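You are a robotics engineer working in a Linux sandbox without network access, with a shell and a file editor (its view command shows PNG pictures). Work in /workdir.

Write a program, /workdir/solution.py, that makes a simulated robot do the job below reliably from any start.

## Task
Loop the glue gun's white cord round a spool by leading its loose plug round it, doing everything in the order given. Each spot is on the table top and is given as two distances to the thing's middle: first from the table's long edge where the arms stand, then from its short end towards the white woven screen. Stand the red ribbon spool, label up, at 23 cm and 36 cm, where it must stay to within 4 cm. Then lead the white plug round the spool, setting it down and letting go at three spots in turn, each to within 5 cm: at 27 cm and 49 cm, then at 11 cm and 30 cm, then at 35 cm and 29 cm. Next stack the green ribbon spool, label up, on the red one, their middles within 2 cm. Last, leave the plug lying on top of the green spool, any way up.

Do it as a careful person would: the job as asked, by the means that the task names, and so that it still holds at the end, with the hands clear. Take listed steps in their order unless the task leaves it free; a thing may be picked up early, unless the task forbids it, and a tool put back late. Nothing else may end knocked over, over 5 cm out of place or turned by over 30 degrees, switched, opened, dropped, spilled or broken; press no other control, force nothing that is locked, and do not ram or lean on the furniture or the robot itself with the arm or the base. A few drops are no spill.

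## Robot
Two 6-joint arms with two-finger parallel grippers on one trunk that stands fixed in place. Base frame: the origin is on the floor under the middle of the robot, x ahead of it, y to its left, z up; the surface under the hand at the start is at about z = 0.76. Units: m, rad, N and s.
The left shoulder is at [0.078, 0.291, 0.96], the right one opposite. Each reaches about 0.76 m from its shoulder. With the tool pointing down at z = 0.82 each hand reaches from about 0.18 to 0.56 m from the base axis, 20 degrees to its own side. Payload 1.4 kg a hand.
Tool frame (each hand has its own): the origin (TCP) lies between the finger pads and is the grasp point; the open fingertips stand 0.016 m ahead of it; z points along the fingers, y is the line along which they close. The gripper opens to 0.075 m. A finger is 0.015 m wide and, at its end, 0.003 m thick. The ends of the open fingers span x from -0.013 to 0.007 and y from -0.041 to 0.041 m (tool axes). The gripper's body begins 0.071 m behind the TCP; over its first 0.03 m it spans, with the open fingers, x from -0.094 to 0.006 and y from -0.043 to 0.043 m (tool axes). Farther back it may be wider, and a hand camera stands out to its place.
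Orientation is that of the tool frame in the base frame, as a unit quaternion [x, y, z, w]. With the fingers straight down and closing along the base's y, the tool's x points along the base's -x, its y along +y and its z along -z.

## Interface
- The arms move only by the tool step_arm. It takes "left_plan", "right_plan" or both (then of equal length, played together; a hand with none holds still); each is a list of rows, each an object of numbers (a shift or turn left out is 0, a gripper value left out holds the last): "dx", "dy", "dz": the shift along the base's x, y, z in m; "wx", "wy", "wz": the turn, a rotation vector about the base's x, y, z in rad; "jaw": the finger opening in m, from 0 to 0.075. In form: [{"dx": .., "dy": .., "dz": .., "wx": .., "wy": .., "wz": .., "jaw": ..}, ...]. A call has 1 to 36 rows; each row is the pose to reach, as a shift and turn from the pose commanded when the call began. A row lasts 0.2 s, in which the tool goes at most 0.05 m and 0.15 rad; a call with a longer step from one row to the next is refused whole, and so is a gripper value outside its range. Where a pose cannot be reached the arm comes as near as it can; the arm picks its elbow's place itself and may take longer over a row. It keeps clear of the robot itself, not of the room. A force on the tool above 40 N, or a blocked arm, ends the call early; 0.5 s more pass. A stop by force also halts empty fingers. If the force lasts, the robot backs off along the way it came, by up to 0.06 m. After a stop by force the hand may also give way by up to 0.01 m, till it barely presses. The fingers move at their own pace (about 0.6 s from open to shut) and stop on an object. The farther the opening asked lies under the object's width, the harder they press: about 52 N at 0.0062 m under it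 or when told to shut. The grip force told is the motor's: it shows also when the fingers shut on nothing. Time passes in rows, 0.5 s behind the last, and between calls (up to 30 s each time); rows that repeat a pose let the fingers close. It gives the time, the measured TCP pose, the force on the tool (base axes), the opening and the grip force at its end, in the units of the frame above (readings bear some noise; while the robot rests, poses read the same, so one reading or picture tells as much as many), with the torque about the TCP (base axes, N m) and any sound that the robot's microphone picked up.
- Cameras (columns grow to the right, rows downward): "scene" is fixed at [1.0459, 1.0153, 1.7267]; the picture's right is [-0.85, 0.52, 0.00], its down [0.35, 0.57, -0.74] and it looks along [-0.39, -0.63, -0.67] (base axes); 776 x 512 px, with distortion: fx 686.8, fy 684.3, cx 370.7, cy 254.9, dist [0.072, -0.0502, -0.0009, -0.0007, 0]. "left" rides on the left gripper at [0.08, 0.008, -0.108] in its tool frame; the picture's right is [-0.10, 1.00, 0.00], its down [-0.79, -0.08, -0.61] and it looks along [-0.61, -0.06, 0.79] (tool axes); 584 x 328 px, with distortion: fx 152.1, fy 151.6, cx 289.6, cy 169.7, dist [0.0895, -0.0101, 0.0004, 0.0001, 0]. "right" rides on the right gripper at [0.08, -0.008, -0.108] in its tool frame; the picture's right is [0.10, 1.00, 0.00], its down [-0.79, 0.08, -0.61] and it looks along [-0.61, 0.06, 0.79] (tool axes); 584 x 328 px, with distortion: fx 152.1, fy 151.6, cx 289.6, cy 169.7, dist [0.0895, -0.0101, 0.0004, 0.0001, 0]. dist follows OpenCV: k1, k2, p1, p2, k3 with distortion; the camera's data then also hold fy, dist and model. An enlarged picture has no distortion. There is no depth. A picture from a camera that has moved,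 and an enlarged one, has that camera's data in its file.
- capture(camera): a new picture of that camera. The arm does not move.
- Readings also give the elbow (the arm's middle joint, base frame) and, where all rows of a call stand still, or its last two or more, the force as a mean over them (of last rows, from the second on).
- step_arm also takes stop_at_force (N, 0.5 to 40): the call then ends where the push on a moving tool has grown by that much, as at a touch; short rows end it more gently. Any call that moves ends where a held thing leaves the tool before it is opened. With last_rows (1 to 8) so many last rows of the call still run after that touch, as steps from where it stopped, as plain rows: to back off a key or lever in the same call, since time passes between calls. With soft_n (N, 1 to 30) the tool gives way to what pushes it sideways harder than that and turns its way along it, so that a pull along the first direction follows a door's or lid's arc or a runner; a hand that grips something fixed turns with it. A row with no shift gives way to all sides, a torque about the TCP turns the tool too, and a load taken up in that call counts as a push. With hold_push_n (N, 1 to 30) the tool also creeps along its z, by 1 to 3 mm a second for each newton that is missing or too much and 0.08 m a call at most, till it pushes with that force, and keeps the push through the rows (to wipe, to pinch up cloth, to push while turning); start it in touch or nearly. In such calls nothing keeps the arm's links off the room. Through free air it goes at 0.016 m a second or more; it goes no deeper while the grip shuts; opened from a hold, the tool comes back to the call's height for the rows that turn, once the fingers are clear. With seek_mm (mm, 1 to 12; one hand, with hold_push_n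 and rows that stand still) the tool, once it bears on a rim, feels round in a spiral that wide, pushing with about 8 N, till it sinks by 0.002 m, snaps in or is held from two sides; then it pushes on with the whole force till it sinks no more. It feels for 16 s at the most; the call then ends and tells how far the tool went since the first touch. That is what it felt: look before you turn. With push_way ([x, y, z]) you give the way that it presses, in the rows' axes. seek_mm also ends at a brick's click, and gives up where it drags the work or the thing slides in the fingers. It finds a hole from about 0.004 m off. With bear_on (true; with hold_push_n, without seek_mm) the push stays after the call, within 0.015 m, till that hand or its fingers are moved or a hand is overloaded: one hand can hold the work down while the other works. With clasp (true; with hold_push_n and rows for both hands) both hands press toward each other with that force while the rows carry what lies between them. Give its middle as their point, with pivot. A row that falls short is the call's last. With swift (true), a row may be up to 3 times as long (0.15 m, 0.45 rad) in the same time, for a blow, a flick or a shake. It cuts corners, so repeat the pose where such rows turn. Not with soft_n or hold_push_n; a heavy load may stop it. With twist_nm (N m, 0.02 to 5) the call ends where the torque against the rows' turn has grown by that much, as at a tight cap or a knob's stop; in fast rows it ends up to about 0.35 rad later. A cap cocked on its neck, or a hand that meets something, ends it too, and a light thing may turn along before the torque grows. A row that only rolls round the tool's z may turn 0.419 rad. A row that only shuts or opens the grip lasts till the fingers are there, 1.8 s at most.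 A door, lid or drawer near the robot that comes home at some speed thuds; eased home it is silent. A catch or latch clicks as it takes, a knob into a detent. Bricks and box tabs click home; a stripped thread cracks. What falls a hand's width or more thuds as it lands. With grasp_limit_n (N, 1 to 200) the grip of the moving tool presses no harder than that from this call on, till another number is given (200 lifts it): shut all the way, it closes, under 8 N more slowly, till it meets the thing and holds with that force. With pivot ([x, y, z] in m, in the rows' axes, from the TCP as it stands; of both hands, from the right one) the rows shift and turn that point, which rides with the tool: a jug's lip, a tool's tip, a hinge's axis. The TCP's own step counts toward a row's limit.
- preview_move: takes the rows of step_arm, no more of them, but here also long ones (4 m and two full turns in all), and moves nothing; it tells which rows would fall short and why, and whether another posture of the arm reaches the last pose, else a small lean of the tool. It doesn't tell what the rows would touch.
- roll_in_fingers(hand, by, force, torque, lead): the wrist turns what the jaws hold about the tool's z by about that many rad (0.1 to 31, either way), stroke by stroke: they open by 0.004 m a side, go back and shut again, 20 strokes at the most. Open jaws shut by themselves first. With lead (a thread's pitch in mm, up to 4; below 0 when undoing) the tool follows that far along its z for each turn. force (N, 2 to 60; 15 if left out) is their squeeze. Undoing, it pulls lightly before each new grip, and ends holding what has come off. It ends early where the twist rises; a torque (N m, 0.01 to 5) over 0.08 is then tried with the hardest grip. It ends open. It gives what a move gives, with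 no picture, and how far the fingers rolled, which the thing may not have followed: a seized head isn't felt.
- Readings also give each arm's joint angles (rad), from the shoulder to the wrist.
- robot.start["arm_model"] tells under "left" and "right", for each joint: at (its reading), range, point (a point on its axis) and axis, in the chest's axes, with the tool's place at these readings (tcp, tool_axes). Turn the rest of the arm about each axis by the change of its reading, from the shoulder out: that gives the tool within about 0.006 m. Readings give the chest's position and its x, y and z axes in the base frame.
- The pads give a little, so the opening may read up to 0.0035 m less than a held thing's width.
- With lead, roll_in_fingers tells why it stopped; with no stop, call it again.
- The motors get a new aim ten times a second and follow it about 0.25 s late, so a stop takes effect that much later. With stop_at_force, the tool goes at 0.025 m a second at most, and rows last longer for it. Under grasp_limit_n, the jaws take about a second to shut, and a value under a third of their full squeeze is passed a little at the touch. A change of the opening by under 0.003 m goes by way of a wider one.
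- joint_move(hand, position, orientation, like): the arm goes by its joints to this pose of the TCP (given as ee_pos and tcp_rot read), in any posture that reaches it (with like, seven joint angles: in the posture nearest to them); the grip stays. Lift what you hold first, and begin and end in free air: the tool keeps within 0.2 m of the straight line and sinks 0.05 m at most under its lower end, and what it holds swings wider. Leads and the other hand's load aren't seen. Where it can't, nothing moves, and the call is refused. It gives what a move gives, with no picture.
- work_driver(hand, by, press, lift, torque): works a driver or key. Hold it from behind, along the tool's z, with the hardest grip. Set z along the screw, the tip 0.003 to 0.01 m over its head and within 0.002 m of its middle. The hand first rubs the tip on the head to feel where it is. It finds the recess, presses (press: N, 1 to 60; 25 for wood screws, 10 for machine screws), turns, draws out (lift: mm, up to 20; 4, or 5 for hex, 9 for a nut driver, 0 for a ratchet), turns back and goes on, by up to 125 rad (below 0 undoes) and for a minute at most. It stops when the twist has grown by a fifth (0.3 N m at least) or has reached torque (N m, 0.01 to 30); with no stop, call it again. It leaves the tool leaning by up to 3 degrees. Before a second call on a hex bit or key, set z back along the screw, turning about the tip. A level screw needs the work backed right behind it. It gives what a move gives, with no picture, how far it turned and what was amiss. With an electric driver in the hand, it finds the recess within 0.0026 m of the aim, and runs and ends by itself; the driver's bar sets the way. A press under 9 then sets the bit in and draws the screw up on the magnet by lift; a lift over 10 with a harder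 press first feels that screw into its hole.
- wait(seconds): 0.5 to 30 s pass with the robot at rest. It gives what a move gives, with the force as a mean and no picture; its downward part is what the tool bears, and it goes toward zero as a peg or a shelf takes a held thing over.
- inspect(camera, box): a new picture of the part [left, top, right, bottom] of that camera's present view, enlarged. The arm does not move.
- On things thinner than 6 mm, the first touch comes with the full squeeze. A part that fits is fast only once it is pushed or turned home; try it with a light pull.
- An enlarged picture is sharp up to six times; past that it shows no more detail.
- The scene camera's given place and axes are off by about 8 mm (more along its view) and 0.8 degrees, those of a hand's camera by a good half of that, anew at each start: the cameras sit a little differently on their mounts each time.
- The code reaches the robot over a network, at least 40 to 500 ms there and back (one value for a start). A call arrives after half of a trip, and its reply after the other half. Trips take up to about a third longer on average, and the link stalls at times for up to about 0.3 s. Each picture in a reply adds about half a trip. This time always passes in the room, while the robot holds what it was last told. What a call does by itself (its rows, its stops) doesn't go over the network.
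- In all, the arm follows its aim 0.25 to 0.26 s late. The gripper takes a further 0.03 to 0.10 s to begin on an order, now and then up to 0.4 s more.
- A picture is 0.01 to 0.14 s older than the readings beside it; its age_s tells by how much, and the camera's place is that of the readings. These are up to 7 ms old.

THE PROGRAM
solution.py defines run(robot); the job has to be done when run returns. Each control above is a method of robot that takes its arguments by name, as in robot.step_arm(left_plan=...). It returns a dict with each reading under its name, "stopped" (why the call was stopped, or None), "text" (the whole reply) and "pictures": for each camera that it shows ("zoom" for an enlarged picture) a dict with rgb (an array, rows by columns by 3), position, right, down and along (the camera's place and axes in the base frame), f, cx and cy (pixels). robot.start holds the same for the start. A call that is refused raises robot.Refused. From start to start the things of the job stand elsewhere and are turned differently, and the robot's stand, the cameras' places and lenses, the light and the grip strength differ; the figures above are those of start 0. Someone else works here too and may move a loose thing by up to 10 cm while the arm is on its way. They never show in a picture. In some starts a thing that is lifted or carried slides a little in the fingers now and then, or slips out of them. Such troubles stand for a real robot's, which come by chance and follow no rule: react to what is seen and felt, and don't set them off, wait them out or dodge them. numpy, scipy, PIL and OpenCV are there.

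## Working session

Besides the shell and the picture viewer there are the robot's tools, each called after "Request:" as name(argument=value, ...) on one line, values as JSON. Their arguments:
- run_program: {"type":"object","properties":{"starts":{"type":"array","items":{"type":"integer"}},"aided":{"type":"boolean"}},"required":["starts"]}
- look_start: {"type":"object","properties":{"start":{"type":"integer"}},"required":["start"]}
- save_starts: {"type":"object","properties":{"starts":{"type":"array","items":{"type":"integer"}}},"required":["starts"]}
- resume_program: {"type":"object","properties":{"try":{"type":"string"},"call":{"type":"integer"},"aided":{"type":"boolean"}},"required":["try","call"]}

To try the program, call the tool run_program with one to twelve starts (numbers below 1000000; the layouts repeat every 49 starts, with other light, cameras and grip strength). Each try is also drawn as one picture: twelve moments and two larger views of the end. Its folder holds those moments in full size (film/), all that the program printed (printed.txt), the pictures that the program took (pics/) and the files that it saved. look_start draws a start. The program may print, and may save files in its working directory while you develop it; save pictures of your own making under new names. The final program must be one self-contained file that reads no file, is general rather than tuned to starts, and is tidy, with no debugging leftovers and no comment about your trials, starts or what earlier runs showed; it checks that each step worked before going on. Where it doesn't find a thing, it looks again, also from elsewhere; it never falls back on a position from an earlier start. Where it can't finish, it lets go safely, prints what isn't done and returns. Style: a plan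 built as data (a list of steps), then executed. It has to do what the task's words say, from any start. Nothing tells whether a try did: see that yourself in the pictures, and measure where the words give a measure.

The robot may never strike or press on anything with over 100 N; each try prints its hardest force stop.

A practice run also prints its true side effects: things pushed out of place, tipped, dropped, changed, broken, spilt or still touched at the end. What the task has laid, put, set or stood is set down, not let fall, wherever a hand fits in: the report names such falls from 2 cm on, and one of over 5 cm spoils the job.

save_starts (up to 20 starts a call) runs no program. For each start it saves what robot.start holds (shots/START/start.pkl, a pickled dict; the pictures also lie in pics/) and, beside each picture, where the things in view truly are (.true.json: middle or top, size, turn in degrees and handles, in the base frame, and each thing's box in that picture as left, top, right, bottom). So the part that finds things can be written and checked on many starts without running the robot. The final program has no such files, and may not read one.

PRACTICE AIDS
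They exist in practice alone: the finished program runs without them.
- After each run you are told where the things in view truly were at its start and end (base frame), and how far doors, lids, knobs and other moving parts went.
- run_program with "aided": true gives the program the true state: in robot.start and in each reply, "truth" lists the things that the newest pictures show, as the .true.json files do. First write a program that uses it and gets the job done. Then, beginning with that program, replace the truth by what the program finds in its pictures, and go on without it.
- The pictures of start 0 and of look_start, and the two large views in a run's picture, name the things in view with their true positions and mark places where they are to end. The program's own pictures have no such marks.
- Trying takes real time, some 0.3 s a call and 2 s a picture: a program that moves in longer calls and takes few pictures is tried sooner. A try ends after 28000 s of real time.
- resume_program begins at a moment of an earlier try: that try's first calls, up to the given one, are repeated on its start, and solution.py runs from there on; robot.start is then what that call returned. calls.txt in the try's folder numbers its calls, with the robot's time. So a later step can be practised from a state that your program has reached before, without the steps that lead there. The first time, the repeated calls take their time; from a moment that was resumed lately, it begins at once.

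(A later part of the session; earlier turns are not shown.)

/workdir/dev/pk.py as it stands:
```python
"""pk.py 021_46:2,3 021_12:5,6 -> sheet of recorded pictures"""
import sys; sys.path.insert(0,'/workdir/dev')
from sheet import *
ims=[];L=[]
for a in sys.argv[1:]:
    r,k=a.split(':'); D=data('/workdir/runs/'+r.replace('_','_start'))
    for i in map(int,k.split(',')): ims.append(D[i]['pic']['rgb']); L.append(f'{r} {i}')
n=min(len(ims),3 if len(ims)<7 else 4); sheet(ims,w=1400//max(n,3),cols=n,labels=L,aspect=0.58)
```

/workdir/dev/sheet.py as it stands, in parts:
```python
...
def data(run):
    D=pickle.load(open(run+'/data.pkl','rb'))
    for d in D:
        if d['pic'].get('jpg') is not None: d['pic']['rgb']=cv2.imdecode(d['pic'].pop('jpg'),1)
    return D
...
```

```bash
cd /workdir; python3 dev/push.py '035_*'; sed -n '/STEP stack/,$p' runs/035_start102900/log.txt | cut -c1-130 | head -60; echo; sed -n '/STEP stack/,$p' runs/035_start196018/log.txt | cut -c1-130 | head -50
```

```text
035_102900 L 0 h-114 red1.1 |s1 x1 m2.2 t 2              |s2 x1 m1.2 t 1              |s3 x1 m0.7 t 2              |end x0 red0.5 st0.0 top13.5 z2.
035_110254 L 4 h -32 red2.1 |s1 x1 m2.3 t11              |s2 x1 m1.5 t 9              |s3 x1 m1.6 t 5              |end x1 red2.1 st0.4 top0.7 z8.5
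035_122512 L12 h  82 red0.5 |s1 x1 m1.7 t17              |s2 x1 m1.5 t16              |s3 x1 m1.5 t19              |end x2 red0.5 st0.6 top0.5 z8.5
035_147014 L14 h -43 red0.5 |s1 x2 m2.4 t19              |s2 x2 m1.6 t37 R(1.4,0.9)   |s3 x1 m1.2 t34              |end x1 red1.5 st0.5 top3.3 z7.8
035_196018 L18 h-141 red1.8 |s1 x1 m2.2 t 4              |s2 x1 m2.2 t 2              |s3 x1 m0.6 t 6              |end x0 red1.8 st0.0 top12.9 z2.
035_245030 L30 h  85 red0.9 |s1 x2 m1.9 t18              |s2 x1 m0.4 t15              |s3 x1 m1.3 t20              |end x1 red0.9 st0.6 top1.3 z8.7
035_294037 L37 h-178 red2.1 |s1 x1 m0.6 t 3              |s2 x1 m0.9 t80              |s3 x1 m0.5 t80              |end x1 red0.3 st0.4 top3.4 z8.
035_343039 L39 h-108 red1.6 |s1 x1 m1.3 t 0              |s2 x1 m1.4 t 1              |s3 x1 m1.7 t 2              |end x1 red1.6 st0.0 top0.8 z8.4
035_392041 L41 h  33 red1.4 |s1 x1 m1.8 t48              |s2 x2 m0.8 t35              |s3 x1 m1.3 t49              |end x1 red1.5 st0.3 top0.9 z8.7
035_441043 L43 h  49 red1.8 |s1 x2 m1.7 t34              |s2 x1 m1.7 t19              |s3 x2 m1.0 t42              |end x1 red1.9 st0.7 top0.9 z8.4
035_490048 L48 h -56 red0.9 |s1 x1 m2.3 t19              |s2 x1 m1.8 t 1 R(0.4,-0.1)  |s3 x1 m2.2 t 5              |end x1 red0.8 st0.3 top0.2 z8.4
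035_539047 L47 h -59 red0.9 |s1 x1 m2.0 t16              |s2 x1 m0.6 t14              |s3 x1 m1.3 t49              |end x1 red1.1 st0.8 top1.2 z8.4
STEP stack the green spool on the red one call 378
   spool green l [-1.  28.6  5.6] 1.42 err [-1.1  1.8  2.2] i 87 call 381
   FOOT None [-0.6  0.9  3.4] [ 0.1 26.8  3.4] i 88
   spool green l [-1.2 28.7  5.9] 1.36 err [-1.3  1.9  2.5] i 89 call 385
   FOOT None [-0.6  0.9  3.4] [ 0.1 26.8  3.4] i 90
PLAN green left 0.0
   spool green l [-0.2 28.7  5.1] 1.24 err [-0.3  1.9  1.7] i 91 call 389
   spool green l [-0.2 28.6  4.9] 1.23 err [-0.3  1.8  1.5] i 92 call 391
   spool green l [-0.2 28.4  4.9] 1.23 err [-0.3  1.6  1.5] i 93 call 394
   spool green l [-0.3 28.3  5. ] 1.24 err [-0.4  1.5  1.6] i 94 call 397
  at [0.0036 0.0074 0.0065] [ 0.0014 -0.0002  0.    ]
  opening BAD 0.0614
   spool red l [-0.8  1.6  5.1] 1.25 err [-0.2  0.7  1.7] i 95 call 406
PLAN red left 0.0
   spool red l [-0.9  1.8  5.1] 1.23 err [-0.3  0.9  1.7] i 96 call 408
   spool red l [-1.1  1.8  5.1] 1.22 err [-0.5  0.9  1.7] i 97 call 412
  at [ 0.0033 -0.0002  0.0021] [ 0.0025 -0.0008  0.    ]
  opening 0.0684
  down 0.0172 -0.0139 r 0.4201 [20.6  5.3  2.5  0.1  0.8]
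   spool red l [-0.9  0.7  5.3] 1.23 err [-0.4  0.7  1.9] i 98 call 424
PLAN red left 0.0
   spool red l [-0.9  0.7  5.1] 1.22 err [-0.4  0.7  1.7] i 99 call 426
   spool red l [-1.1  0.7  5.1] 1.21 err [-0.6  0.7  1.7] i 100 call 431
   spool red l [-1.1  0.7  5.3] 1.21 err [-0.6  0.7  1.9] i 101 call 433
  at [ 0.0027 -0.0019 -0.0005] [ 0.0012 -0.0008  0.    ]
  opening 0.0684
  down 0.0184 -0.0112 r 0.4206 [18.8  3.6  0.3  0.1]
   spool red l [-1.3  0.6  5.3] 1.23 err [-0.5  0.7  1.9] i 102 call 445
PLAN red left 0.0
   spool red l [-1.3  0.5  5.3] 1.23 err [-0.5  0.6  1.9] i 103 call 447
   spool red l [-1.5  0.5  5.1] 1.22 err [-0.7  0.6  1.7] i 104 call 450
   spool red l [-1.4  0.5  5.3] 1.21 err [-0.6  0.6  1.9] i 105 call 453
  at [0.0059 0.0035 0.0058] [-0.0014  0.0002  0.    ]
  opening BAD 0.0522
PLAN red left 2.2918
   spool red l [-0.6  1.7  5.3] 1.21 err [-0.4  0.8  1.9] i 106 call 462
   spool red l [-0.7  2.   5.1] 1.20 err [-0.5  1.1  1.7] i 107 call 465
   spool red l [-0.7  2.1  5.3] 1.19 err [-0.5  1.2  1.9] i 108 call 467
  at [ 0.0036 -0.0028 -0.0009] [ 0.0034  0.0003 -0.0001]
  opening 0.0692
  down 0.0182 -0.0127 r 0.4211 [20.   6.5  1.4  0.4]
   spool red l [-1.   0.3  5.3] 1.24 err [-0.3  0.6  1.9] i 109 call 479
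PLAN red left 0.0
   spool red l [-1.2  0.4  5.3] 1.23 err [-0.5  0.7  1.9] i 110 call 482
   spool red l [-1.2  0.3  5.1] 1.22 err [-0.5  0.6  1.7] i 111 call 485
   spool red l [-1.4  0.3  5.3] 1.22 err [-0.7  0.6  1.9] i 112 call 489
  at [ 0.0037 -0.0019  0.0017] [ 0.0016 -0.0005  0.    ]
  opening 0.0684
  down 0.0182 -0.0117 r 0.4221 [19.5  5.   0.8  0.5]
   spool red l [-0.9  0.4  5.3] 1.22 err [-0.3  0.9  1.9] i 113 call 500
PLAN red left 0.0
   spool red l [-0.9  0.2  5.1] 1.23 err [-0.3  0.7  1.7] i 114 call 502
   spool red l [-1.2  0.1  5.1] 1.22 err [-0.6  0.6  1.7] i 115 call 507
   spool red l [-1.2  0.2  5.3] 1.22 err [-0.6  0.7  1.9] i 116 call 511
  at [0.0073 0.0056 0.0042] [-0.0002  0.0003  0.    ]
  opening 0.0673
   spool red l [-0.3  0.8  5.3] 1.23 err [-0.1  0.9  1.9] i 117 call 521
PLAN red left 0.0
   spool red l [-0.5  0.7  5.1] 1.23 err [-0.3  0.8  1.7] i 118 call 523
   spool red l [-0.8  0.7  5.2] 1.22 err [-0.6  0.8  1.8] i 119 call 525

STEP stack the green spool on the red one call 256
   TEXT left hand  m can: row 6 (row 6: joint 4 at its end (1 is at the shoulder); short by 0.016 m and 0.122 rad)
   spool red l [0.1 2.1 3.5] 1.26 err [0.1 0.3 0.1] i 61 call 258
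   spool red l [-0.3  1.8  3.5] 1.23 err [-0.3  0.   0.1] i 62 call 261
   spool green l [ 1.8 28.4  3.2] 1.24 err [ 0.2  1.5 -0.2] i 63 call 264
   spool green l [ 1.6 28.4  3.2] 1.25 err [ 0.   1.5 -0.2] i 64 call 266
   spool green l [ 1.7 28.4  3.2] 1.27 err [ 0.1  1.5 -0.2] i 65 call 268
   spool green l [ 1.7 28.4  3.2] 1.27 err [ 0.1  1.5 -0.2] i 66 call 270
   spool green l [ 1.7 28.3  3.3] 1.24 err [ 0.1  1.4 -0.1] i 67 call 273
   spool green l [ 1.7 28.3  3.3] 1.24 err [ 0.1  1.4 -0.1] i 68 call 274
   spool red l [0.1 1.7 3.2] 1.20 err [ 0.1 -0.1 -0.2] i 69 call 277
   spool red l [-0.2  2.   3.4] 1.23 err [-0.2  0.2  0. ] i 70 call 279
   spool green l [ 1.8 28.5  3.3] 1.22 err [ 0.2  1.6 -0.1] i 71 call 282
   spool green l [ 1.7 28.2  3.3] 1.27 err [ 0.1  1.3 -0.1] i 72 call 285
   spool green l [ 1.7 28.2  3.3] 1.27 err [ 0.1  1.3 -0.1] i 73 call 286
   spool green l [ 1.7 28.2  3.3] 1.26 err [ 0.1  1.3 -0.1] i 74 call 287
   spool green l [ 1.7 28.3  3.3] 1.26 err [ 0.1  1.4 -0.1] i 75 call 288
   spool green l [ 1.7 28.2  3.3] 1.27 err [ 0.1  1.3 -0.1] i 76 call 289
   spool red l [0.1 1.6 3.1] 1.18 err [ 0.1 -0.2 -0.3] i 77 call 292
   spool red l [-0.2  1.8  3.5] 1.23 err [-0.2  0.   0.1] i 78 call 294
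   spool green l [ 1.8 28.5  3.3] 1.26 err [ 0.2  1.6 -0.1] i 79 call 297
   spool green l [ 1.7 28.7  3.3] 1.26 err [ 0.1  1.8 -0.1] i 80 call 299
   spool green l [ 1.5 28.4  3.6] 1.29 err [-0.1  1.5  0.2] i 81 call 302
   spool green l [ 1.5 28.4  3.6] 1.28 err [-0.1  1.5  0.2] i 82 call 303
   spool green l [ 1.5 28.4  3.6] 1.28 err [-0.1  1.5  0.2] i 83 call 304
   spool green l [ 1.5 28.4  3.6] 1.28 err [-0.1  1.5  0.2] i 84 call 305
   spool red l [0.1 1.7 3.3] 1.20 err [ 0.1 -0.1 -0.1] i 85 call 308
   spool red l [-0.3  1.8  3.5] 1.22 err [-0.3  0.   0.1] i 86 call 310
   spool green l [ 1.7 28.7  3.2] 1.26 err [ 0.1  1.8 -0.2] i 87 call 313
   spool green l [ 1.5 28.8  3.2] 1.26 err [-0.1  1.9 -0.2] i 88 call 315
   spool green l [ 1.5 28.4  3.5] 1.24 err [-0.1  1.5  0.1] i 89 call 318
   spool green l [ 1.5 28.4  3.5] 1.24 err [-0.1  1.5  0.1] i 90 call 319
   spool green l [ 1.5 28.4  3.5] 1.24 err [-0.1  1.5  0.1] i 91 call 320
   spool green l [ 1.5 28.4  3.5] 1.24 err [-0.1  1.5  0.1] i 92 call 321
   spool red l [0.1 1.6 2.9] 1.20 err [ 0.1 -0.2 -0.5] i 93 call 324
   spool red l [0.  2.1 4.1] 1.27 err [0.  0.3 0.7] i 94 call 327
   spool green l [ 1.9 28.6  4. ] 1.28 err [0.3 1.7 0.6] i 95 call 330
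   spool green l [ 1.7 28.8  4. ] 1.31 err [0.1 1.9 0.6] i 96 call 332
   spool green l [ 1.5 28.4  4.3] 1.32 err [-0.1  1.5  0.9] i 97 call 335
   spool green l [ 1.5 28.5  4.3] 1.33 err [-0.1  1.6  0.9] i 98 call 336
   spool green l [ 1.5 28.5  4.3] 1.33 err [-0.1  1.6  0.9] i 99 call 337
   spool green l [ 1.5 28.5  4.3] 1.33 err [-0.1  1.6  0.9] i 100 call 338
   spool red l [0.2 1.8 3. ] 1.18 err [ 0.2  0.  -0.4] i 101 call 341
   spool red l [-0.3  1.7  3.4] 1.22 err [-0.3 -0.1  0. ] i 102 call 343
   spool green l [ 2.  28.1  3.4] 1.20 err [0.4 1.2 0. ] i 103 call 346
   spool green l [ 1.9 28.   3.2] 1.19 err [ 0.3  1.1 -0.2] i 104 call 349
   spool green l [ 1.9 28.   3.4] 1.19 err [0.3 1.1 0. ] i 105 call 350
   spool green l [ 1.9 28.   3.2] 1.19 err [ 0.3  1.1 -0.2] i 106 call 351
   spool green l [ 1.9 28.   3.2] 1.19 err [ 0.3  1.1 -0.2] i 107 call 352
   spool green l [ 1.9 28.   3.2] 1.19 err [ 0.3  1.1 -0.2] i 108 call 353
```

```bash
cd /workdir/dev; python3 - <<'E'
from sheet import *
from scipy.spatial.transform import Rotation
D=data('/workdir/runs/035_start196018')
for i in range(61,77):
    d=D[i]; print(i,d['n'],d['pose'][0].round(4),Rotation.from_matrix(d['pose'][1]).as_euler('ZYX',degrees=True).round(1),d['opening'])
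E
grep -v "FIND\|PLUG\|WAY\|TRACK\|INHAND\|heights" ../runs/035_start196018/log.txt | cut -c1-120 | head -42; python3 pk.py 035_196018:63,64,65,66,67,68
```

```text
61 258 [0.4559 0.0975 0.924 ] [167.2   4.1 175.5] 0.0732
62 261 [0.3836 0.1184 0.8671] [147.6  -4.  178.9] 0.0732
63 264 [0.4027 0.3821 0.8711] [-170.9   -3.8  178.8] 0.0732
64 266 [0.4028 0.3821 0.8449] [-171.    -3.8  178.8] 0.0732
65 268 [0.4002 0.3818 0.843 ] [-171.    -4.2  178.8] 0.0732
66 270 [0.4001 0.382  0.8429] [-170.9   -4.2  178.7] 0.0732
67 273 [0.3975 0.3659 0.819 ] [-169.8   -0.9 -180. ] 0.0732
68 274 [0.3975 0.3659 0.819 ] [-169.8   -0.9 -180. ] 0.0732
69 277 [0.4099 0.0938 0.9145] [146.8  -3.8 179.6] 0.0732
70 279 [0.3821 0.1122 0.8586] [146.4  -5.3 179.7] 0.0732
71 282 [0.4008 0.3782 0.87  ] [163.5  -3.5 179.1] 0.0732
72 285 [0.3975 0.3695 0.82  ] [ 164.    -1.7 -180. ] 0.0732
73 286 [0.3975 0.3695 0.82  ] [ 164.    -1.7 -180. ] 0.0732
74 287 [0.3975 0.3695 0.82  ] [ 164.    -1.7 -180. ] 0.0732
75 288 [0.3975 0.3695 0.82  ] [ 164.    -1.7 -180. ] 0.0732
76 289 [0.3975 0.3695 0.82  ] [ 164.    -1.7 -180. ] 0.0732
origin [0.38 0.09 0.76]
STEP measure the table call 0
   TEXT left hand  s the arm can: row 3 (row 3: the arm would meet the robot's body; short by 0.022 m and 0.0 rad)
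corner [0.167  0.4701 0.76  ] -3.1991
goal error [-0.3  0.8  0. ]
STEP find the spools and the plug call 17
   spool green r [-17.6 -14.6   3.4] 1.26 err [-0.7  0.5  0. ] i 10 call 24
   spool red r [  7.7 -12.7   3.4] 1.27 err [-0.2  0.4  0. ] i 13 call 29
STEP stand the green spool between the hands call 35
PLAN green right 0.0
   spool green r [-17.  -14.6   3.2] 1.04 err [-0.1  0.5 -0.2] i 16 call 38
   spool green r [-17.  -14.7   3.4] 0.80 err [-0.1  0.4  0. ] i 17 call 42
  at [-0.0008  0.0011 -0.0008] [ 0.0001 -0.0013  0.    ]
  opening 0.0692
  down 0.0004 -0.0151 r 0.4361 [12.6  7.3  6.   2.8  2.9  0.2  0.3]
   spool green r [-7.6 -2.8  3.8] 1.27 err [-0.5  0.5  0.4] i 18 call 56
STEP match the hands' measures call 56
   spool green r [-7.5 -2.7  3.8] 1.27 err [-0.4  0.6  0.4] i 19 call 58
   spool green l [-7.2 -5.2  3.2] 1.14 err [-0.1 -1.9 -0.2] i 20 call 63
   spool green l [-7.2 -5.2  3.2] 1.14 err [-0.1 -1.9 -0.2] i 21 call 64
bias [ 0.0017 -0.0129  0.    ] [-0.0017  0.0129  0.    ]
STEP stand the green spool out of the cord's way call 64
PLAN green left 0.0
   spool green l [-0.6 -3.5  3.5] 1.10 err [-1.8 -0.9  0.1] i 22 call 66
   spool green l [ 1.7 -3.5  3.7] 1.07 err [-0.7 -1.   0.3] i 23 call 67
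PLAN green left 0.0
   spool green l [ 2.3 -2.7  3.5] 1.26 err [-0.1 -0.2  0.1] i 24 call 70
   spool green l [ 2.2 -2.4  3.5] 1.21 err [-0.2  0.1  0.1] i 25 call 73
   spool green l [ 2.2 -2.4  3.5] 1.21 err [-0.2  0.1  0.1] i 26 call 75
  at [ 0.0048 -0.0027 -0.0003] [ 0.     -0.0005  0.    ]
  opening 0.0688
  down -0.0013 -0.0337 r 0.3511 [10.8 25.8  4.5  3.4  3.4  0.4  0.4]
   spool green l [ 1.9 28.4  3.4] 1.25 err [0.3 1.5 0. ] i 27 call 92
STEP stand the red spool at its spot call 92
PLAN red right 16.0428
   spool red r [  7.9 -13.8   3.4] 1.31 err [ 0.  -0.7  0. ] i 28 call 97
   spool red r [  8.  -14.1   3.5] 1.36 err [ 0.1 -1.   0.1] i 29 call 100
   spool red r [  8.  -14.    3.5] 1.36 err [ 0.1 -0.9  0.1] i 30 call 102
  at [ 0.0014 -0.0009  0.0001] [ 0.0006 -0.0001 -0.0002]
  opening 0.0688
  down 0.0043 -0.0122 r 0.5169 [12.9  8.8  6.3  2.2  0.1]
   spool red r [-0.2  1.   4. ] 1.37 err [-0.2 -0.8  0.6] i 31 call 114
```

View /workdir/dev/a.png

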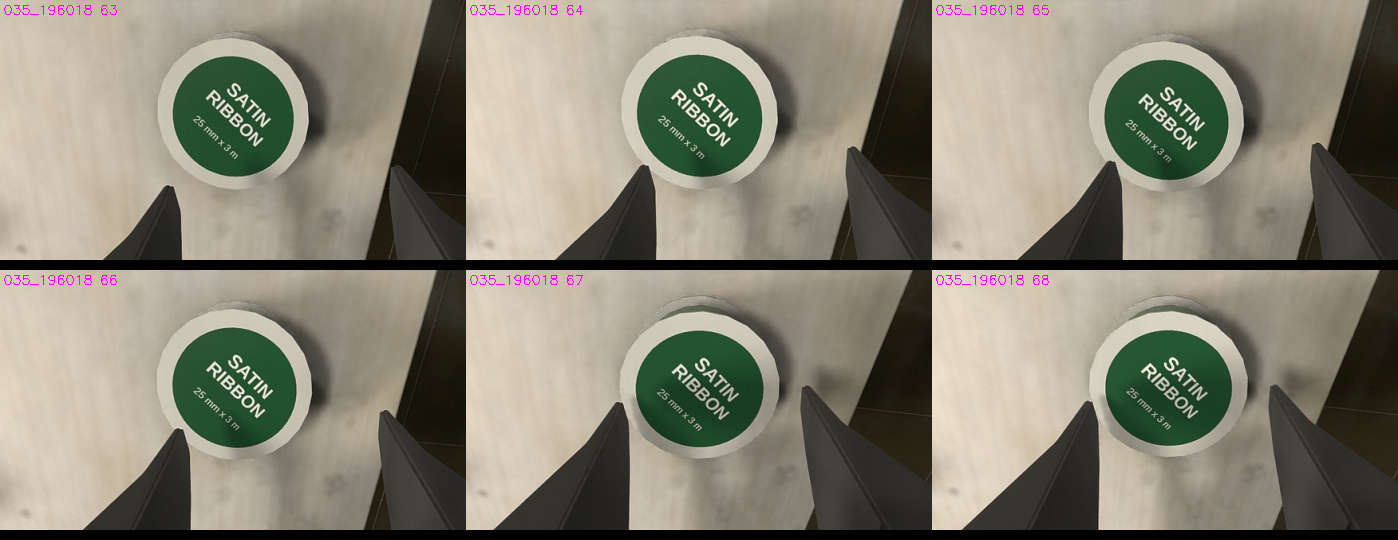

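```bash
cd /workdir; grep -E "down|\.h plug" runs/035_start196018/log.txt | cut -c1-120; echo; sed -n '1,/STEP stack/p' runs/035_start102900/log.txt | grep -E "STEP|spool|down|opening|  at|bias" | cut -c1-130
```

```text
  down 0.0004 -0.0151 r 0.4361 [12.6  7.3  6.   2.8  2.9  0.2  0.3]
  down -0.0013 -0.0337 r 0.3511 [10.8 25.8  4.5  3.4  3.4  0.4  0.4]
  down 0.0043 -0.0122 r 0.5169 [12.9  8.8  6.3  2.2  0.1]
  down -0.0017 -0.019 r 0.5798 [12.2  4.9  3.   1.3  5.6  2.5  1.1  0.2  0.2]
  down 0.0029 -0.0145 r 0.4321 [10.9  2.5  2.   2.4  2.9  0.6  0.1]
s1.h plug [  1.8 -11.6   2. ] -157.0 3 [0.  1.8 1.7] [ 1.6 26.9  1.7] call 156 t 238.1
  down -0.0029 -0.0151 r 0.4344 [12.1  6.1  4.8  4.7  3.5  1.5  0.2  0.3]
  down 0.0026 -0.013 r 0.5108 [12.1  6.9  4.9  4.4  0.2  0. ]
s2.h plug [-12.3   8.3   2.1] -124.0 2 [0.  1.8 1.7] [ 1.6 26.9  1.7] call 200 t 304.2
  down 0.0056 -0.0313 r 0.2413 [10.8 24.5  4.7  0.4  0.1]
  down 0.0072 -0.0266 r 0.4735 [11.9 19.3  2.8  1.5  0.4]
s3.h plug [11.6  6.5  3.8] -137.0 5 [0.  1.8 1.7] [ 1.6 26.9  1.7] call 248 t 391.8

STEP measure the table call 0
STEP find the spools and the plug call 17
   spool green r [ -9.6 -17.9   3.1] 1.24 err [ 0.   1.9 -0.3] i 10 call 24
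   spool red r [  6.9 -11.2   3.9] 1.23 err [0.  2.  0.5] i 13 call 29
STEP stand the green spool between the hands call 35
   spool green r [ -9.7 -18.2   3.3] 1.23 err [-0.1  1.6 -0.1] i 16 call 38
   spool green r [ -9.9 -18.5   3.5] 1.24 err [-0.3  1.3  0.1] i 17 call 40
   spool green r [ -9.9 -18.5   3.5] 1.23 err [-0.3  1.3  0.1] i 18 call 42
  at [0.     0.0011 0.0004] [ 0.0024 -0.0007 -0.0001]
  opening 0.0692
  down 0.0019 -0.0132 r 0.4575 [10.6  5.9  2.8  4.   1.7  0.2]
   spool green r [-8.2 -3.   3.8] 1.25 err [-0.6  1.9  0.4] i 19 call 55
STEP match the hands' measures call 55
   spool green r [-7.9 -2.6  4. ] 1.26 err [-0.3  2.3  0.6] i 20 call 57
   spool green l [-7.9 -6.   5.2] 1.11 err [-0.3 -1.1  1.8] i 21 call 62
   spool green l [-7.9 -6.   5.2] 1.14 err [-0.3 -1.1  1.8] i 22 call 63
bias [ 0.0002 -0.0169  0.    ] [-0.0002  0.0169  0.    ]
STEP stand the green spool out of the cord's way call 63
   spool green l [-8.3 -4.4  5.4] 1.23 err [-0.7  0.5  2. ] i 23 call 65
   spool green l [-8.3 -4.4  5.4] 1.23 err [-0.7  0.5  2. ] i 24 call 69
  at [ 0.0032 -0.0023 -0.0004] [-0.0005 -0.0009  0.    ]
  opening 0.0688
  down 0.0161 -0.0177 r 0.3729 [16.9 10.5  0.3  0.5]
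   spool green l [-0.2 28.7  5.1] 1.23 err [-0.3  1.8  1.7] i 25 call 81
   spool green l [-0.1 28.7  4.9] 1.24 err [-0.2  1.8  1.5] i 26 call 83
   spool green l [-0.3 28.6  4.9] 1.24 err [-0.4  1.7  1.5] i 27 call 86
   spool green l [-0.2 28.5  4.9] 1.24 err [-0.3  1.6  1.5] i 28 call 89
   spool green l [-0.3 28.5  4.9] 1.24 err [-0.4  1.6  1.5] i 29 call 91
  at [0.0025 0.0004 0.0002] [ 0.0001 -0.0001  0.    ]
  opening 0.0688
  down 0.0146 -0.0139 r 0.3727 [18.5  5.8  3.   0.4  0.5]
   spool green l [-0.  28.6  5.1] 1.23 err [-0.3  1.8  1.7] i 30 call 104
   spool green l [ 0.  28.6  4.9] 1.24 err [-0.3  1.8  1.5] i 31 call 106
   spool green l [-0.1 28.4  4.9] 1.24 err [-0.4  1.6  1.5] i 32 call 109
   spool green l [-0.1 28.4  4.9] 1.24 err [-0.4  1.6  1.5] i 33 call 112
   spool green l [-0.1 28.3  4.9] 1.24 err [-0.4  1.5  1.5] i 34 call 114
  at [ 0.0025 -0.      0.0016] [ 0.0007 -0.0001  0.    ]
  opening 0.0688
  down 0.0146 -0.0127 r 0.3723 [18.3  4.4  3.   0.3  0.4]
   spool green l [-0.1 28.6  5.1] 1.23 err [-0.3  1.9  1.7] i 35 call 126
   spool green l [-0.  28.5  4.9] 1.24 err [-0.2  1.8  1.5] i 36 call 128
   spool green l [-0.1 28.4  4.9] 1.24 err [-0.3  1.7  1.5] i 37 call 131
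   spool green l [-0.1 28.3  4.9] 1.24 err [-0.3  1.6  1.5] i 38 call 134
   spool green l [-0.  28.3  4.9] 1.24 err [-0.2  1.6  1.5] i 39 call 136
  at [0.0007 0.0004 0.0015] [ 0.0001 -0.0004  0.    ]
  opening 0.0688
  down 0.0144 -0.014 r 0.3688 [18.1  5.7  2.7  0.5  0.5]
   spool green l [-0.1 28.6  5.1] 1.23 err [-0.3  1.9  1.7] i 40 call 148
   spool green l [ 0.  28.5  4.9] 1.23 err [-0.2  1.8  1.5] i 41 call 150
   spool green l [-0.1 28.3  4.9] 1.23 err [-0.3  1.6  1.5] i 42 call 152
   spool green l [-0.1 28.2  4.9] 1.24 err [-0.3  1.5  1.5] i 43 call 156
  at [0.0003 0.0005 0.0011] [ 0.0005 -0.001   0.    ]
  opening 0.0688
  down 0.0153 -0.0106 r 0.3701 [16.9  4.2  1.2  0.4]
   spool green l [ 0.  28.7  5.1] 1.23 err [-0.3  1.8  1.7] i 44 call 167
   spool green l [ 0.1 28.7  4.9] 1.24 err [-0.2  1.8  1.5] i 45 call 169
   spool green l [-0.  28.5  4.9] 1.24 err [-0.3  1.6  1.5] i 46 call 172
   spool green l [ 0.  28.4  4.9] 1.24 err [-0.3  1.5  1.5] i 47 call 175
   spool green l [ 0.  28.4  4.9] 1.23 err [-0.3  1.5  1.5] i 48 call 178
  at [ 0.0017  0.0002 -0.0031] [-0.0005 -0.0002  0.    ]
  opening 0.0688
  down 0.0142 -0.0136 r 0.3719 [17.5  4.9  2.5  0.4  0.4]
   spool green l [-0.1 28.6  5.1] 1.23 err [-0.3  1.8  1.7] i 49 call 191
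   spool green l [-0.1 28.6  5.1] 1.23 err [-0.3  1.8  1.7] i 50 call 193
   spool green l [-0.1 28.3  4.9] 1.24 err [-0.3  1.5  1.5] i 51 call 197
   spool green l [-0.1 28.3  4.9] 1.23 err [-0.3  1.5  1.5] i 52 call 199
  at [0.0027 0.001  0.0025] [ 0.0004 -0.0012  0.    ]
  opening 0.0684
  down 0.0148 -0.0139 r 0.3723 [18.5  5.6  3.3  0.4  0. ]
   spool green l [-0.1 28.6  5. ] 1.23 err [-0.2  1.8  1.6] i 53 call 211
STEP stand the red spool at its spot call 211
   spool red r [  6.9 -13.3   4.2] 1.23 err [ 0.  -0.1  0.8] i 54 call 216
   spool red r [  6.7 -14.    4.5] 1.30 err [-0.2 -0.8  1.1] i 55 call 220
   spool red r [  6.8 -14.    4.5] 1.31 err [-0.1 -0.8  1.1] i 56 call 223
  at [ 0.0017  0.0009 -0.001 ] [ 0.0013 -0.0009 -0.0006]
  opening 0.0692
  down 0.0115 -0.0138 r 0.547 [13.1  7.4  0.9  0.7]
   spool red r [-1.1  0.9  4.6] 1.29 err [-0.5  0.   1.2] i 57 call 235
STEP lead the plug to the first spot call 236
  down 0.0027 -0.0244 r 0.6316 [11.6  5.3  1.5  4.4  1.1 -0.2  1.2  0.6  0.3]
  opening 0.0292 [-0.0022  0.0002 -0.0016] level 0.0122
  down 0.0084 -0.0127 r 0.4745 [ 9.8  2.1  1.5  0.  -0.1]
STEP lead the plug to the second spot call 284
  down -0.0011 -0.0178 r 0.4809 [11.5  2.4  2.   2.7  3.5  3.2  0.4  0.5  0.3]
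  opening 0.0292 [-0.0043 -0.0026 -0.0014] level 0.0063
  down 0.0046 -0.0168 r 0.5232 [10.9  7.1  3.5  2.6  0.1  0.1]
STEP lead the plug to the third spot call 330
  down 0.0007 -0.0154 r 0.2837 [11.7  2.4  3.9  4.2  1.8  0.3  0.4  0.4]
  opening 0.0292 [-0.0006  0.0017 -0.0009] level 0.0046
  down 0.0073 -0.0112 r 0.5019 [9.5 5.4 1.9 0.3]
STEP stack the green spool on the red one call 378
```

```bash
cd /workdir; sed -n '/STEP lay/,$p' runs/035_start294037/log.txt | cut -c1-150 | head -48; echo;  sed -n '/STEP lay/,$p' runs/035_start147014/log.txt | cut -c1-150
```

```text
STEP lay the plug on the green spool call 313
  plan left 0.2 [29. -0. -0. -0.]
  plan right 5.6826 [ 52.  23. -40.  43.]
   spool green l [-0.1  1.1  7.9] 1.30 err [-0.3  0.8  1.1] i 70 call 316
   TRACK 0.34 [12.9  7.2  2. ] 156/-1/-82 el44 | [12.5  7.1  1.5] 153.0 80 i 71 call 319
  down 0.0027 -0.0188 r 0.5165 [11.9  4.   1.6  4.7  1.6  0.3  0.6  0.4]
   TRACK 0.35 [12.   7.2  2.1] 154/1/-80 el27 | [12.5  7.1  1.5] 153.0 80 i 72 call 330
  opening 0.0399 [-0.005   0.0029 -0.0014] level 0.0066
   INHAND grip [-0.7 -0.9  1.2] -163.0 89 0.0399 i 73
   WAY 0 l [12.1  8.2 19.1] off [-0.1 -0.   0.6] 1 0.0399
   WAY 1 l [12.7  7.4 19.8] off [-0.1 -0.2 -0.5] 1 0.0399
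   WAY 2 l [-5.5  7.1 22.2] off [-0.4 -0.1  0.1] 0 0.0399
   WAY 3 l [-1.2  2.1 13.2] off [ 0.4 -0.3  0.1] 1 0.0399
   WAY 4 l [-0.7  1.8 12.7] off [-0.1 -0.1 -0.4] 1 0.0399
   INHAND over [-0.7 -0.3  1.4] -145.0 89 0.0399 i 74
  down -0.0128 -0.0134 r 0.4011 [9.9 4.1 4.7 3.2 4.5 3.5 3.9 2.1 0.5 0.3]
   HELD [-0.6  1.7  9.4] 0.04
end.h plug [0.3 0.8 8.5] -142.0 89 [0.1 0.3 1.7] [0.4 0.2 5.1] call 353 t 592.4
   spool green l [0.5 0.4 6.8] 1.01 err [0.1 0.3 0. ] i 76 call 359
   spool green l [-0.3  0.8  8. ] 1.12 err [-0.7  0.7  1.2] i 77 call 362
   FOOT [ 0.1 -0.1  0. ] [0.1 0.3 3.4] [0.4 0.1 6.8] i 78
   FIND 0.07 [ 6.4 -0.8  4.6] 170/26/-0 el56 | [3.7 0.7 8. ] 165.0 59 i 79 call 366
   FIND 0.04 [4.7 1.6 8.7] 164/44/5 el57 | [3.7 0.7 8. ] 165.0 59 i 79 call 366
   spool green l [1.  1.1 6.9] 0.99 err [0.6 1.  0.1] i 80 call 367
  on top? [-0.0155  0.0066  0.0346] 0.8412 False 0.0
   FIND -0.00 [ 6.7 -1.2  3.8] -155/-54/56 el56 | [3.7 0.7 8. ] 165.0 59 i 83 call 371
   FIND 0.05 [4.8 1.  8.3] 143/41/21 el56 | [3.7 0.7 8. ] 165.0 59 i 83 call 371
   FIND 0.01 [ 7.2 -2.6  2.2] -99/-4/58 el55 | [3.7 0.7 8. ] 165.0 59 i 84 call 373
   FIND 0.08 [4.6 1.5 8.5] 165/44/5 el56 | [3.7 0.7 8. ] 165.0 59 i 84 call 373
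   FIND 0.06 [ 7.6 -0.7  2.4] 168/30/-3 el58 | [3.7 0.7 8. ] 165.0 59 i 85 call 376
   FIND 0.02 [4.6 1.4 8.4] 143/53/21 el57 | [3.7 0.7 8. ] 165.0 59 i 85 call 376
   FIND -0.02 [ 7.  -3.   2.3] -174/-53/-159 el55 | [3.7 0.7 8. ] 165.0 59 i 86 call 379
   FIND 0.04 [4.7 1.3 8.7] 165/44/4 el56 | [3.7 0.7 8. ] 165.0 59 i 86 call 379
   FIND 0.05 [-2.9 -0.4  3.1] -50/1/10 el55 | [3.7 0.7 8. ] 165.0 59 i 87 call 382
   FIND 0.12 [ 0.7  9.2 10.9] -167/11/-7 el57 | [3.7 0.7 8. ] 165.0 59 i 87 call 382
   PLUG none i 88
   FIND 0.11 [ 9.9 -6.9 -3.9] 155/-12/44 el49 | [3.7 0.7 8. ] 165.0 59 i 89 call 388
   FIND -0.07 [ 2.5  3.3 10.8] -137/-25/-3 el47 | [3.7 0.7 8. ] 165.0 59 i 89 call 388
   FIND -0.14 [ 1.  -2.8  2.3] 79/24/-4 el68 | [3.7 0.7 8. ] 165.0 59 i 90 call 391
   FIND -0.15 [ 0.7  0.6 10.5] 133/-61/-36 el65 | [3.7 0.7 8. ] 165.0 59 i 90 call 391
   FIND 0.25 [ 3.5 -0.4  2.2] 171/27/-9 el78 | [3.7 0.7 8. ] 165.0 59 i 91 call 394
   FIND 0.39 [4.  0.4 8. ] 160/44/10 el77 | [3.7 0.7 8. ] 165.0 59 i 91 call 394
   PLUG none i 92
   PLUG none i 92
   FIND 0.04 [3.2 6.7 2.1] 161/0/52 el47 | [3.7 0.7 8. ] 165.0 59 i 93 call 400
   FIND -0.05 [-23.8   9.9   2.9] -88/-26/4 el71 | [3.7 0.7 8. ] 165.0 59 i 94 call 403
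   FIND -0.07 [14.3 16.2  2.3] -27/-10/-49 el50 | [3.7 0.7 8. ] 165.0 59 i 95 call 406
   FIND -0.13 [-24.9  -2.4   3.3] -100/-18/-54 el65 | [3.7 0.7 8. ] 165.0 59 i 96 call 409

STEP lay the plug on the green spool call 416
  plan left 0.36 [-52.  -0.  -0.  -0.]
  plan right 11.9456 [ 52.  -0.  -0. -52.]
   spool green l [0.4 0.9 8. ] 1.06 err [-0.6  1.2  1.2] i 84 call 419
   TRACK 0.28 [13.9  6.1  2.4] -64/-22/3 el21 | [12.7  8.   1.7] -61.0 34 i 85 call 422
  down 0.003 -0.019 r 0.5693 [11.7  3.7  3.9  2.3  1.4 -0.1  0.9  0.3]
   TRACK 0.14 [12.7  8.3  3.2] -61/-25/2 el-3 | [12.7  8.   1.7] -61.0 34 i 86 call 433
  opening 0.0294 [-0.0058  0.0016 -0.0047] level 0.0077
   INHAND grip [ 0.3 -0.3  0.9] -59.0 35 0.0294 i 87
   WAY 0 l [12.9  7.8 19.8] off [ 0.1 -0.1  0.8] 1 0.0294
   WAY 1 l [13.1  9.1 19.7] off [-0.1  0.1 -0.4] 1 0.0294
   WAY 2 l [-6.3  6.  22. ] off [ 0.1 -0.2  0.4] 1 0.0294
   WAY 3 l [-1.3  2.3 13.1] off [ 0.5 -0.3  0.2] 1 0.0294
   WAY 4 l [-0.8  2.2 12.7] off [-0.  -0.2 -0.4] 0 0.0294
   INHAND over [ 0.5 -0.2  0.8] -43.0 37 0.0294 i 88
  down -0.0139 -0.0156 r 0.4414 [9.6 3.1 5.7 1.9 5.  3.3 2.4 2.4 1.5 1.  0.3]
   HELD [-0.1  1.8  9.3] 0.029
end.h plug [-0.1  1.4  8.3] -44.0 35 [ 1.6 -0.1  1.7] [ 1.8 -0.6  5.1] call 458 t 708.6
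   spool green l [ 1.9 -0.5  7.1] 0.89 err [0.2 0.3 0.3] i 90 call 464
   spool green l [ 1.  -0.   7.9] 0.88 err [-0.7  0.8  1.1] i 91 call 467
   FOOT [0.2 0.  0. ] [ 1.5 -0.3  3.4] [ 1.7 -0.8  6.8] i 92
   FIND 0.44 [ 1.1 -0.6  3.5] -46/-1/6 el70 | [-0.5  1.6  7.8] -44.0 26 i 93 call 471
   FIND 0.33 [0.2 1.3 8.6] -46/-14/1 el71 | [-0.5  1.6  7.8] -44.0 26 i 93 call 471
     heights 46.0 5.0 -2.0 miss 0.0038 [0.4365 0.2528]
     heights -33.0 -23.0 -23.0 miss 0.0022 [0.3348 0.5634]
   PLUG none i 94
   PLUG 0.26 [0.  1.3 8.5] -47/-18/-4 el67 | [-0.5  1.6  7.8] -44.0 26 i 94 call 474
   spool green l [ 1.6 -0.9  7. ] 0.85 err [-0.1 -0.1  0.2] i 95 call 475
  on top? [-0.0159  0.0222  0.0159] 0.8165 True 0.3437
end plug [-0.5  1.6  7.8] -44.0 26 [ 1.5 -0.3  1.7] [ 1.7 -0.8  5.1] call 480 t 754.2
RESULT done
```

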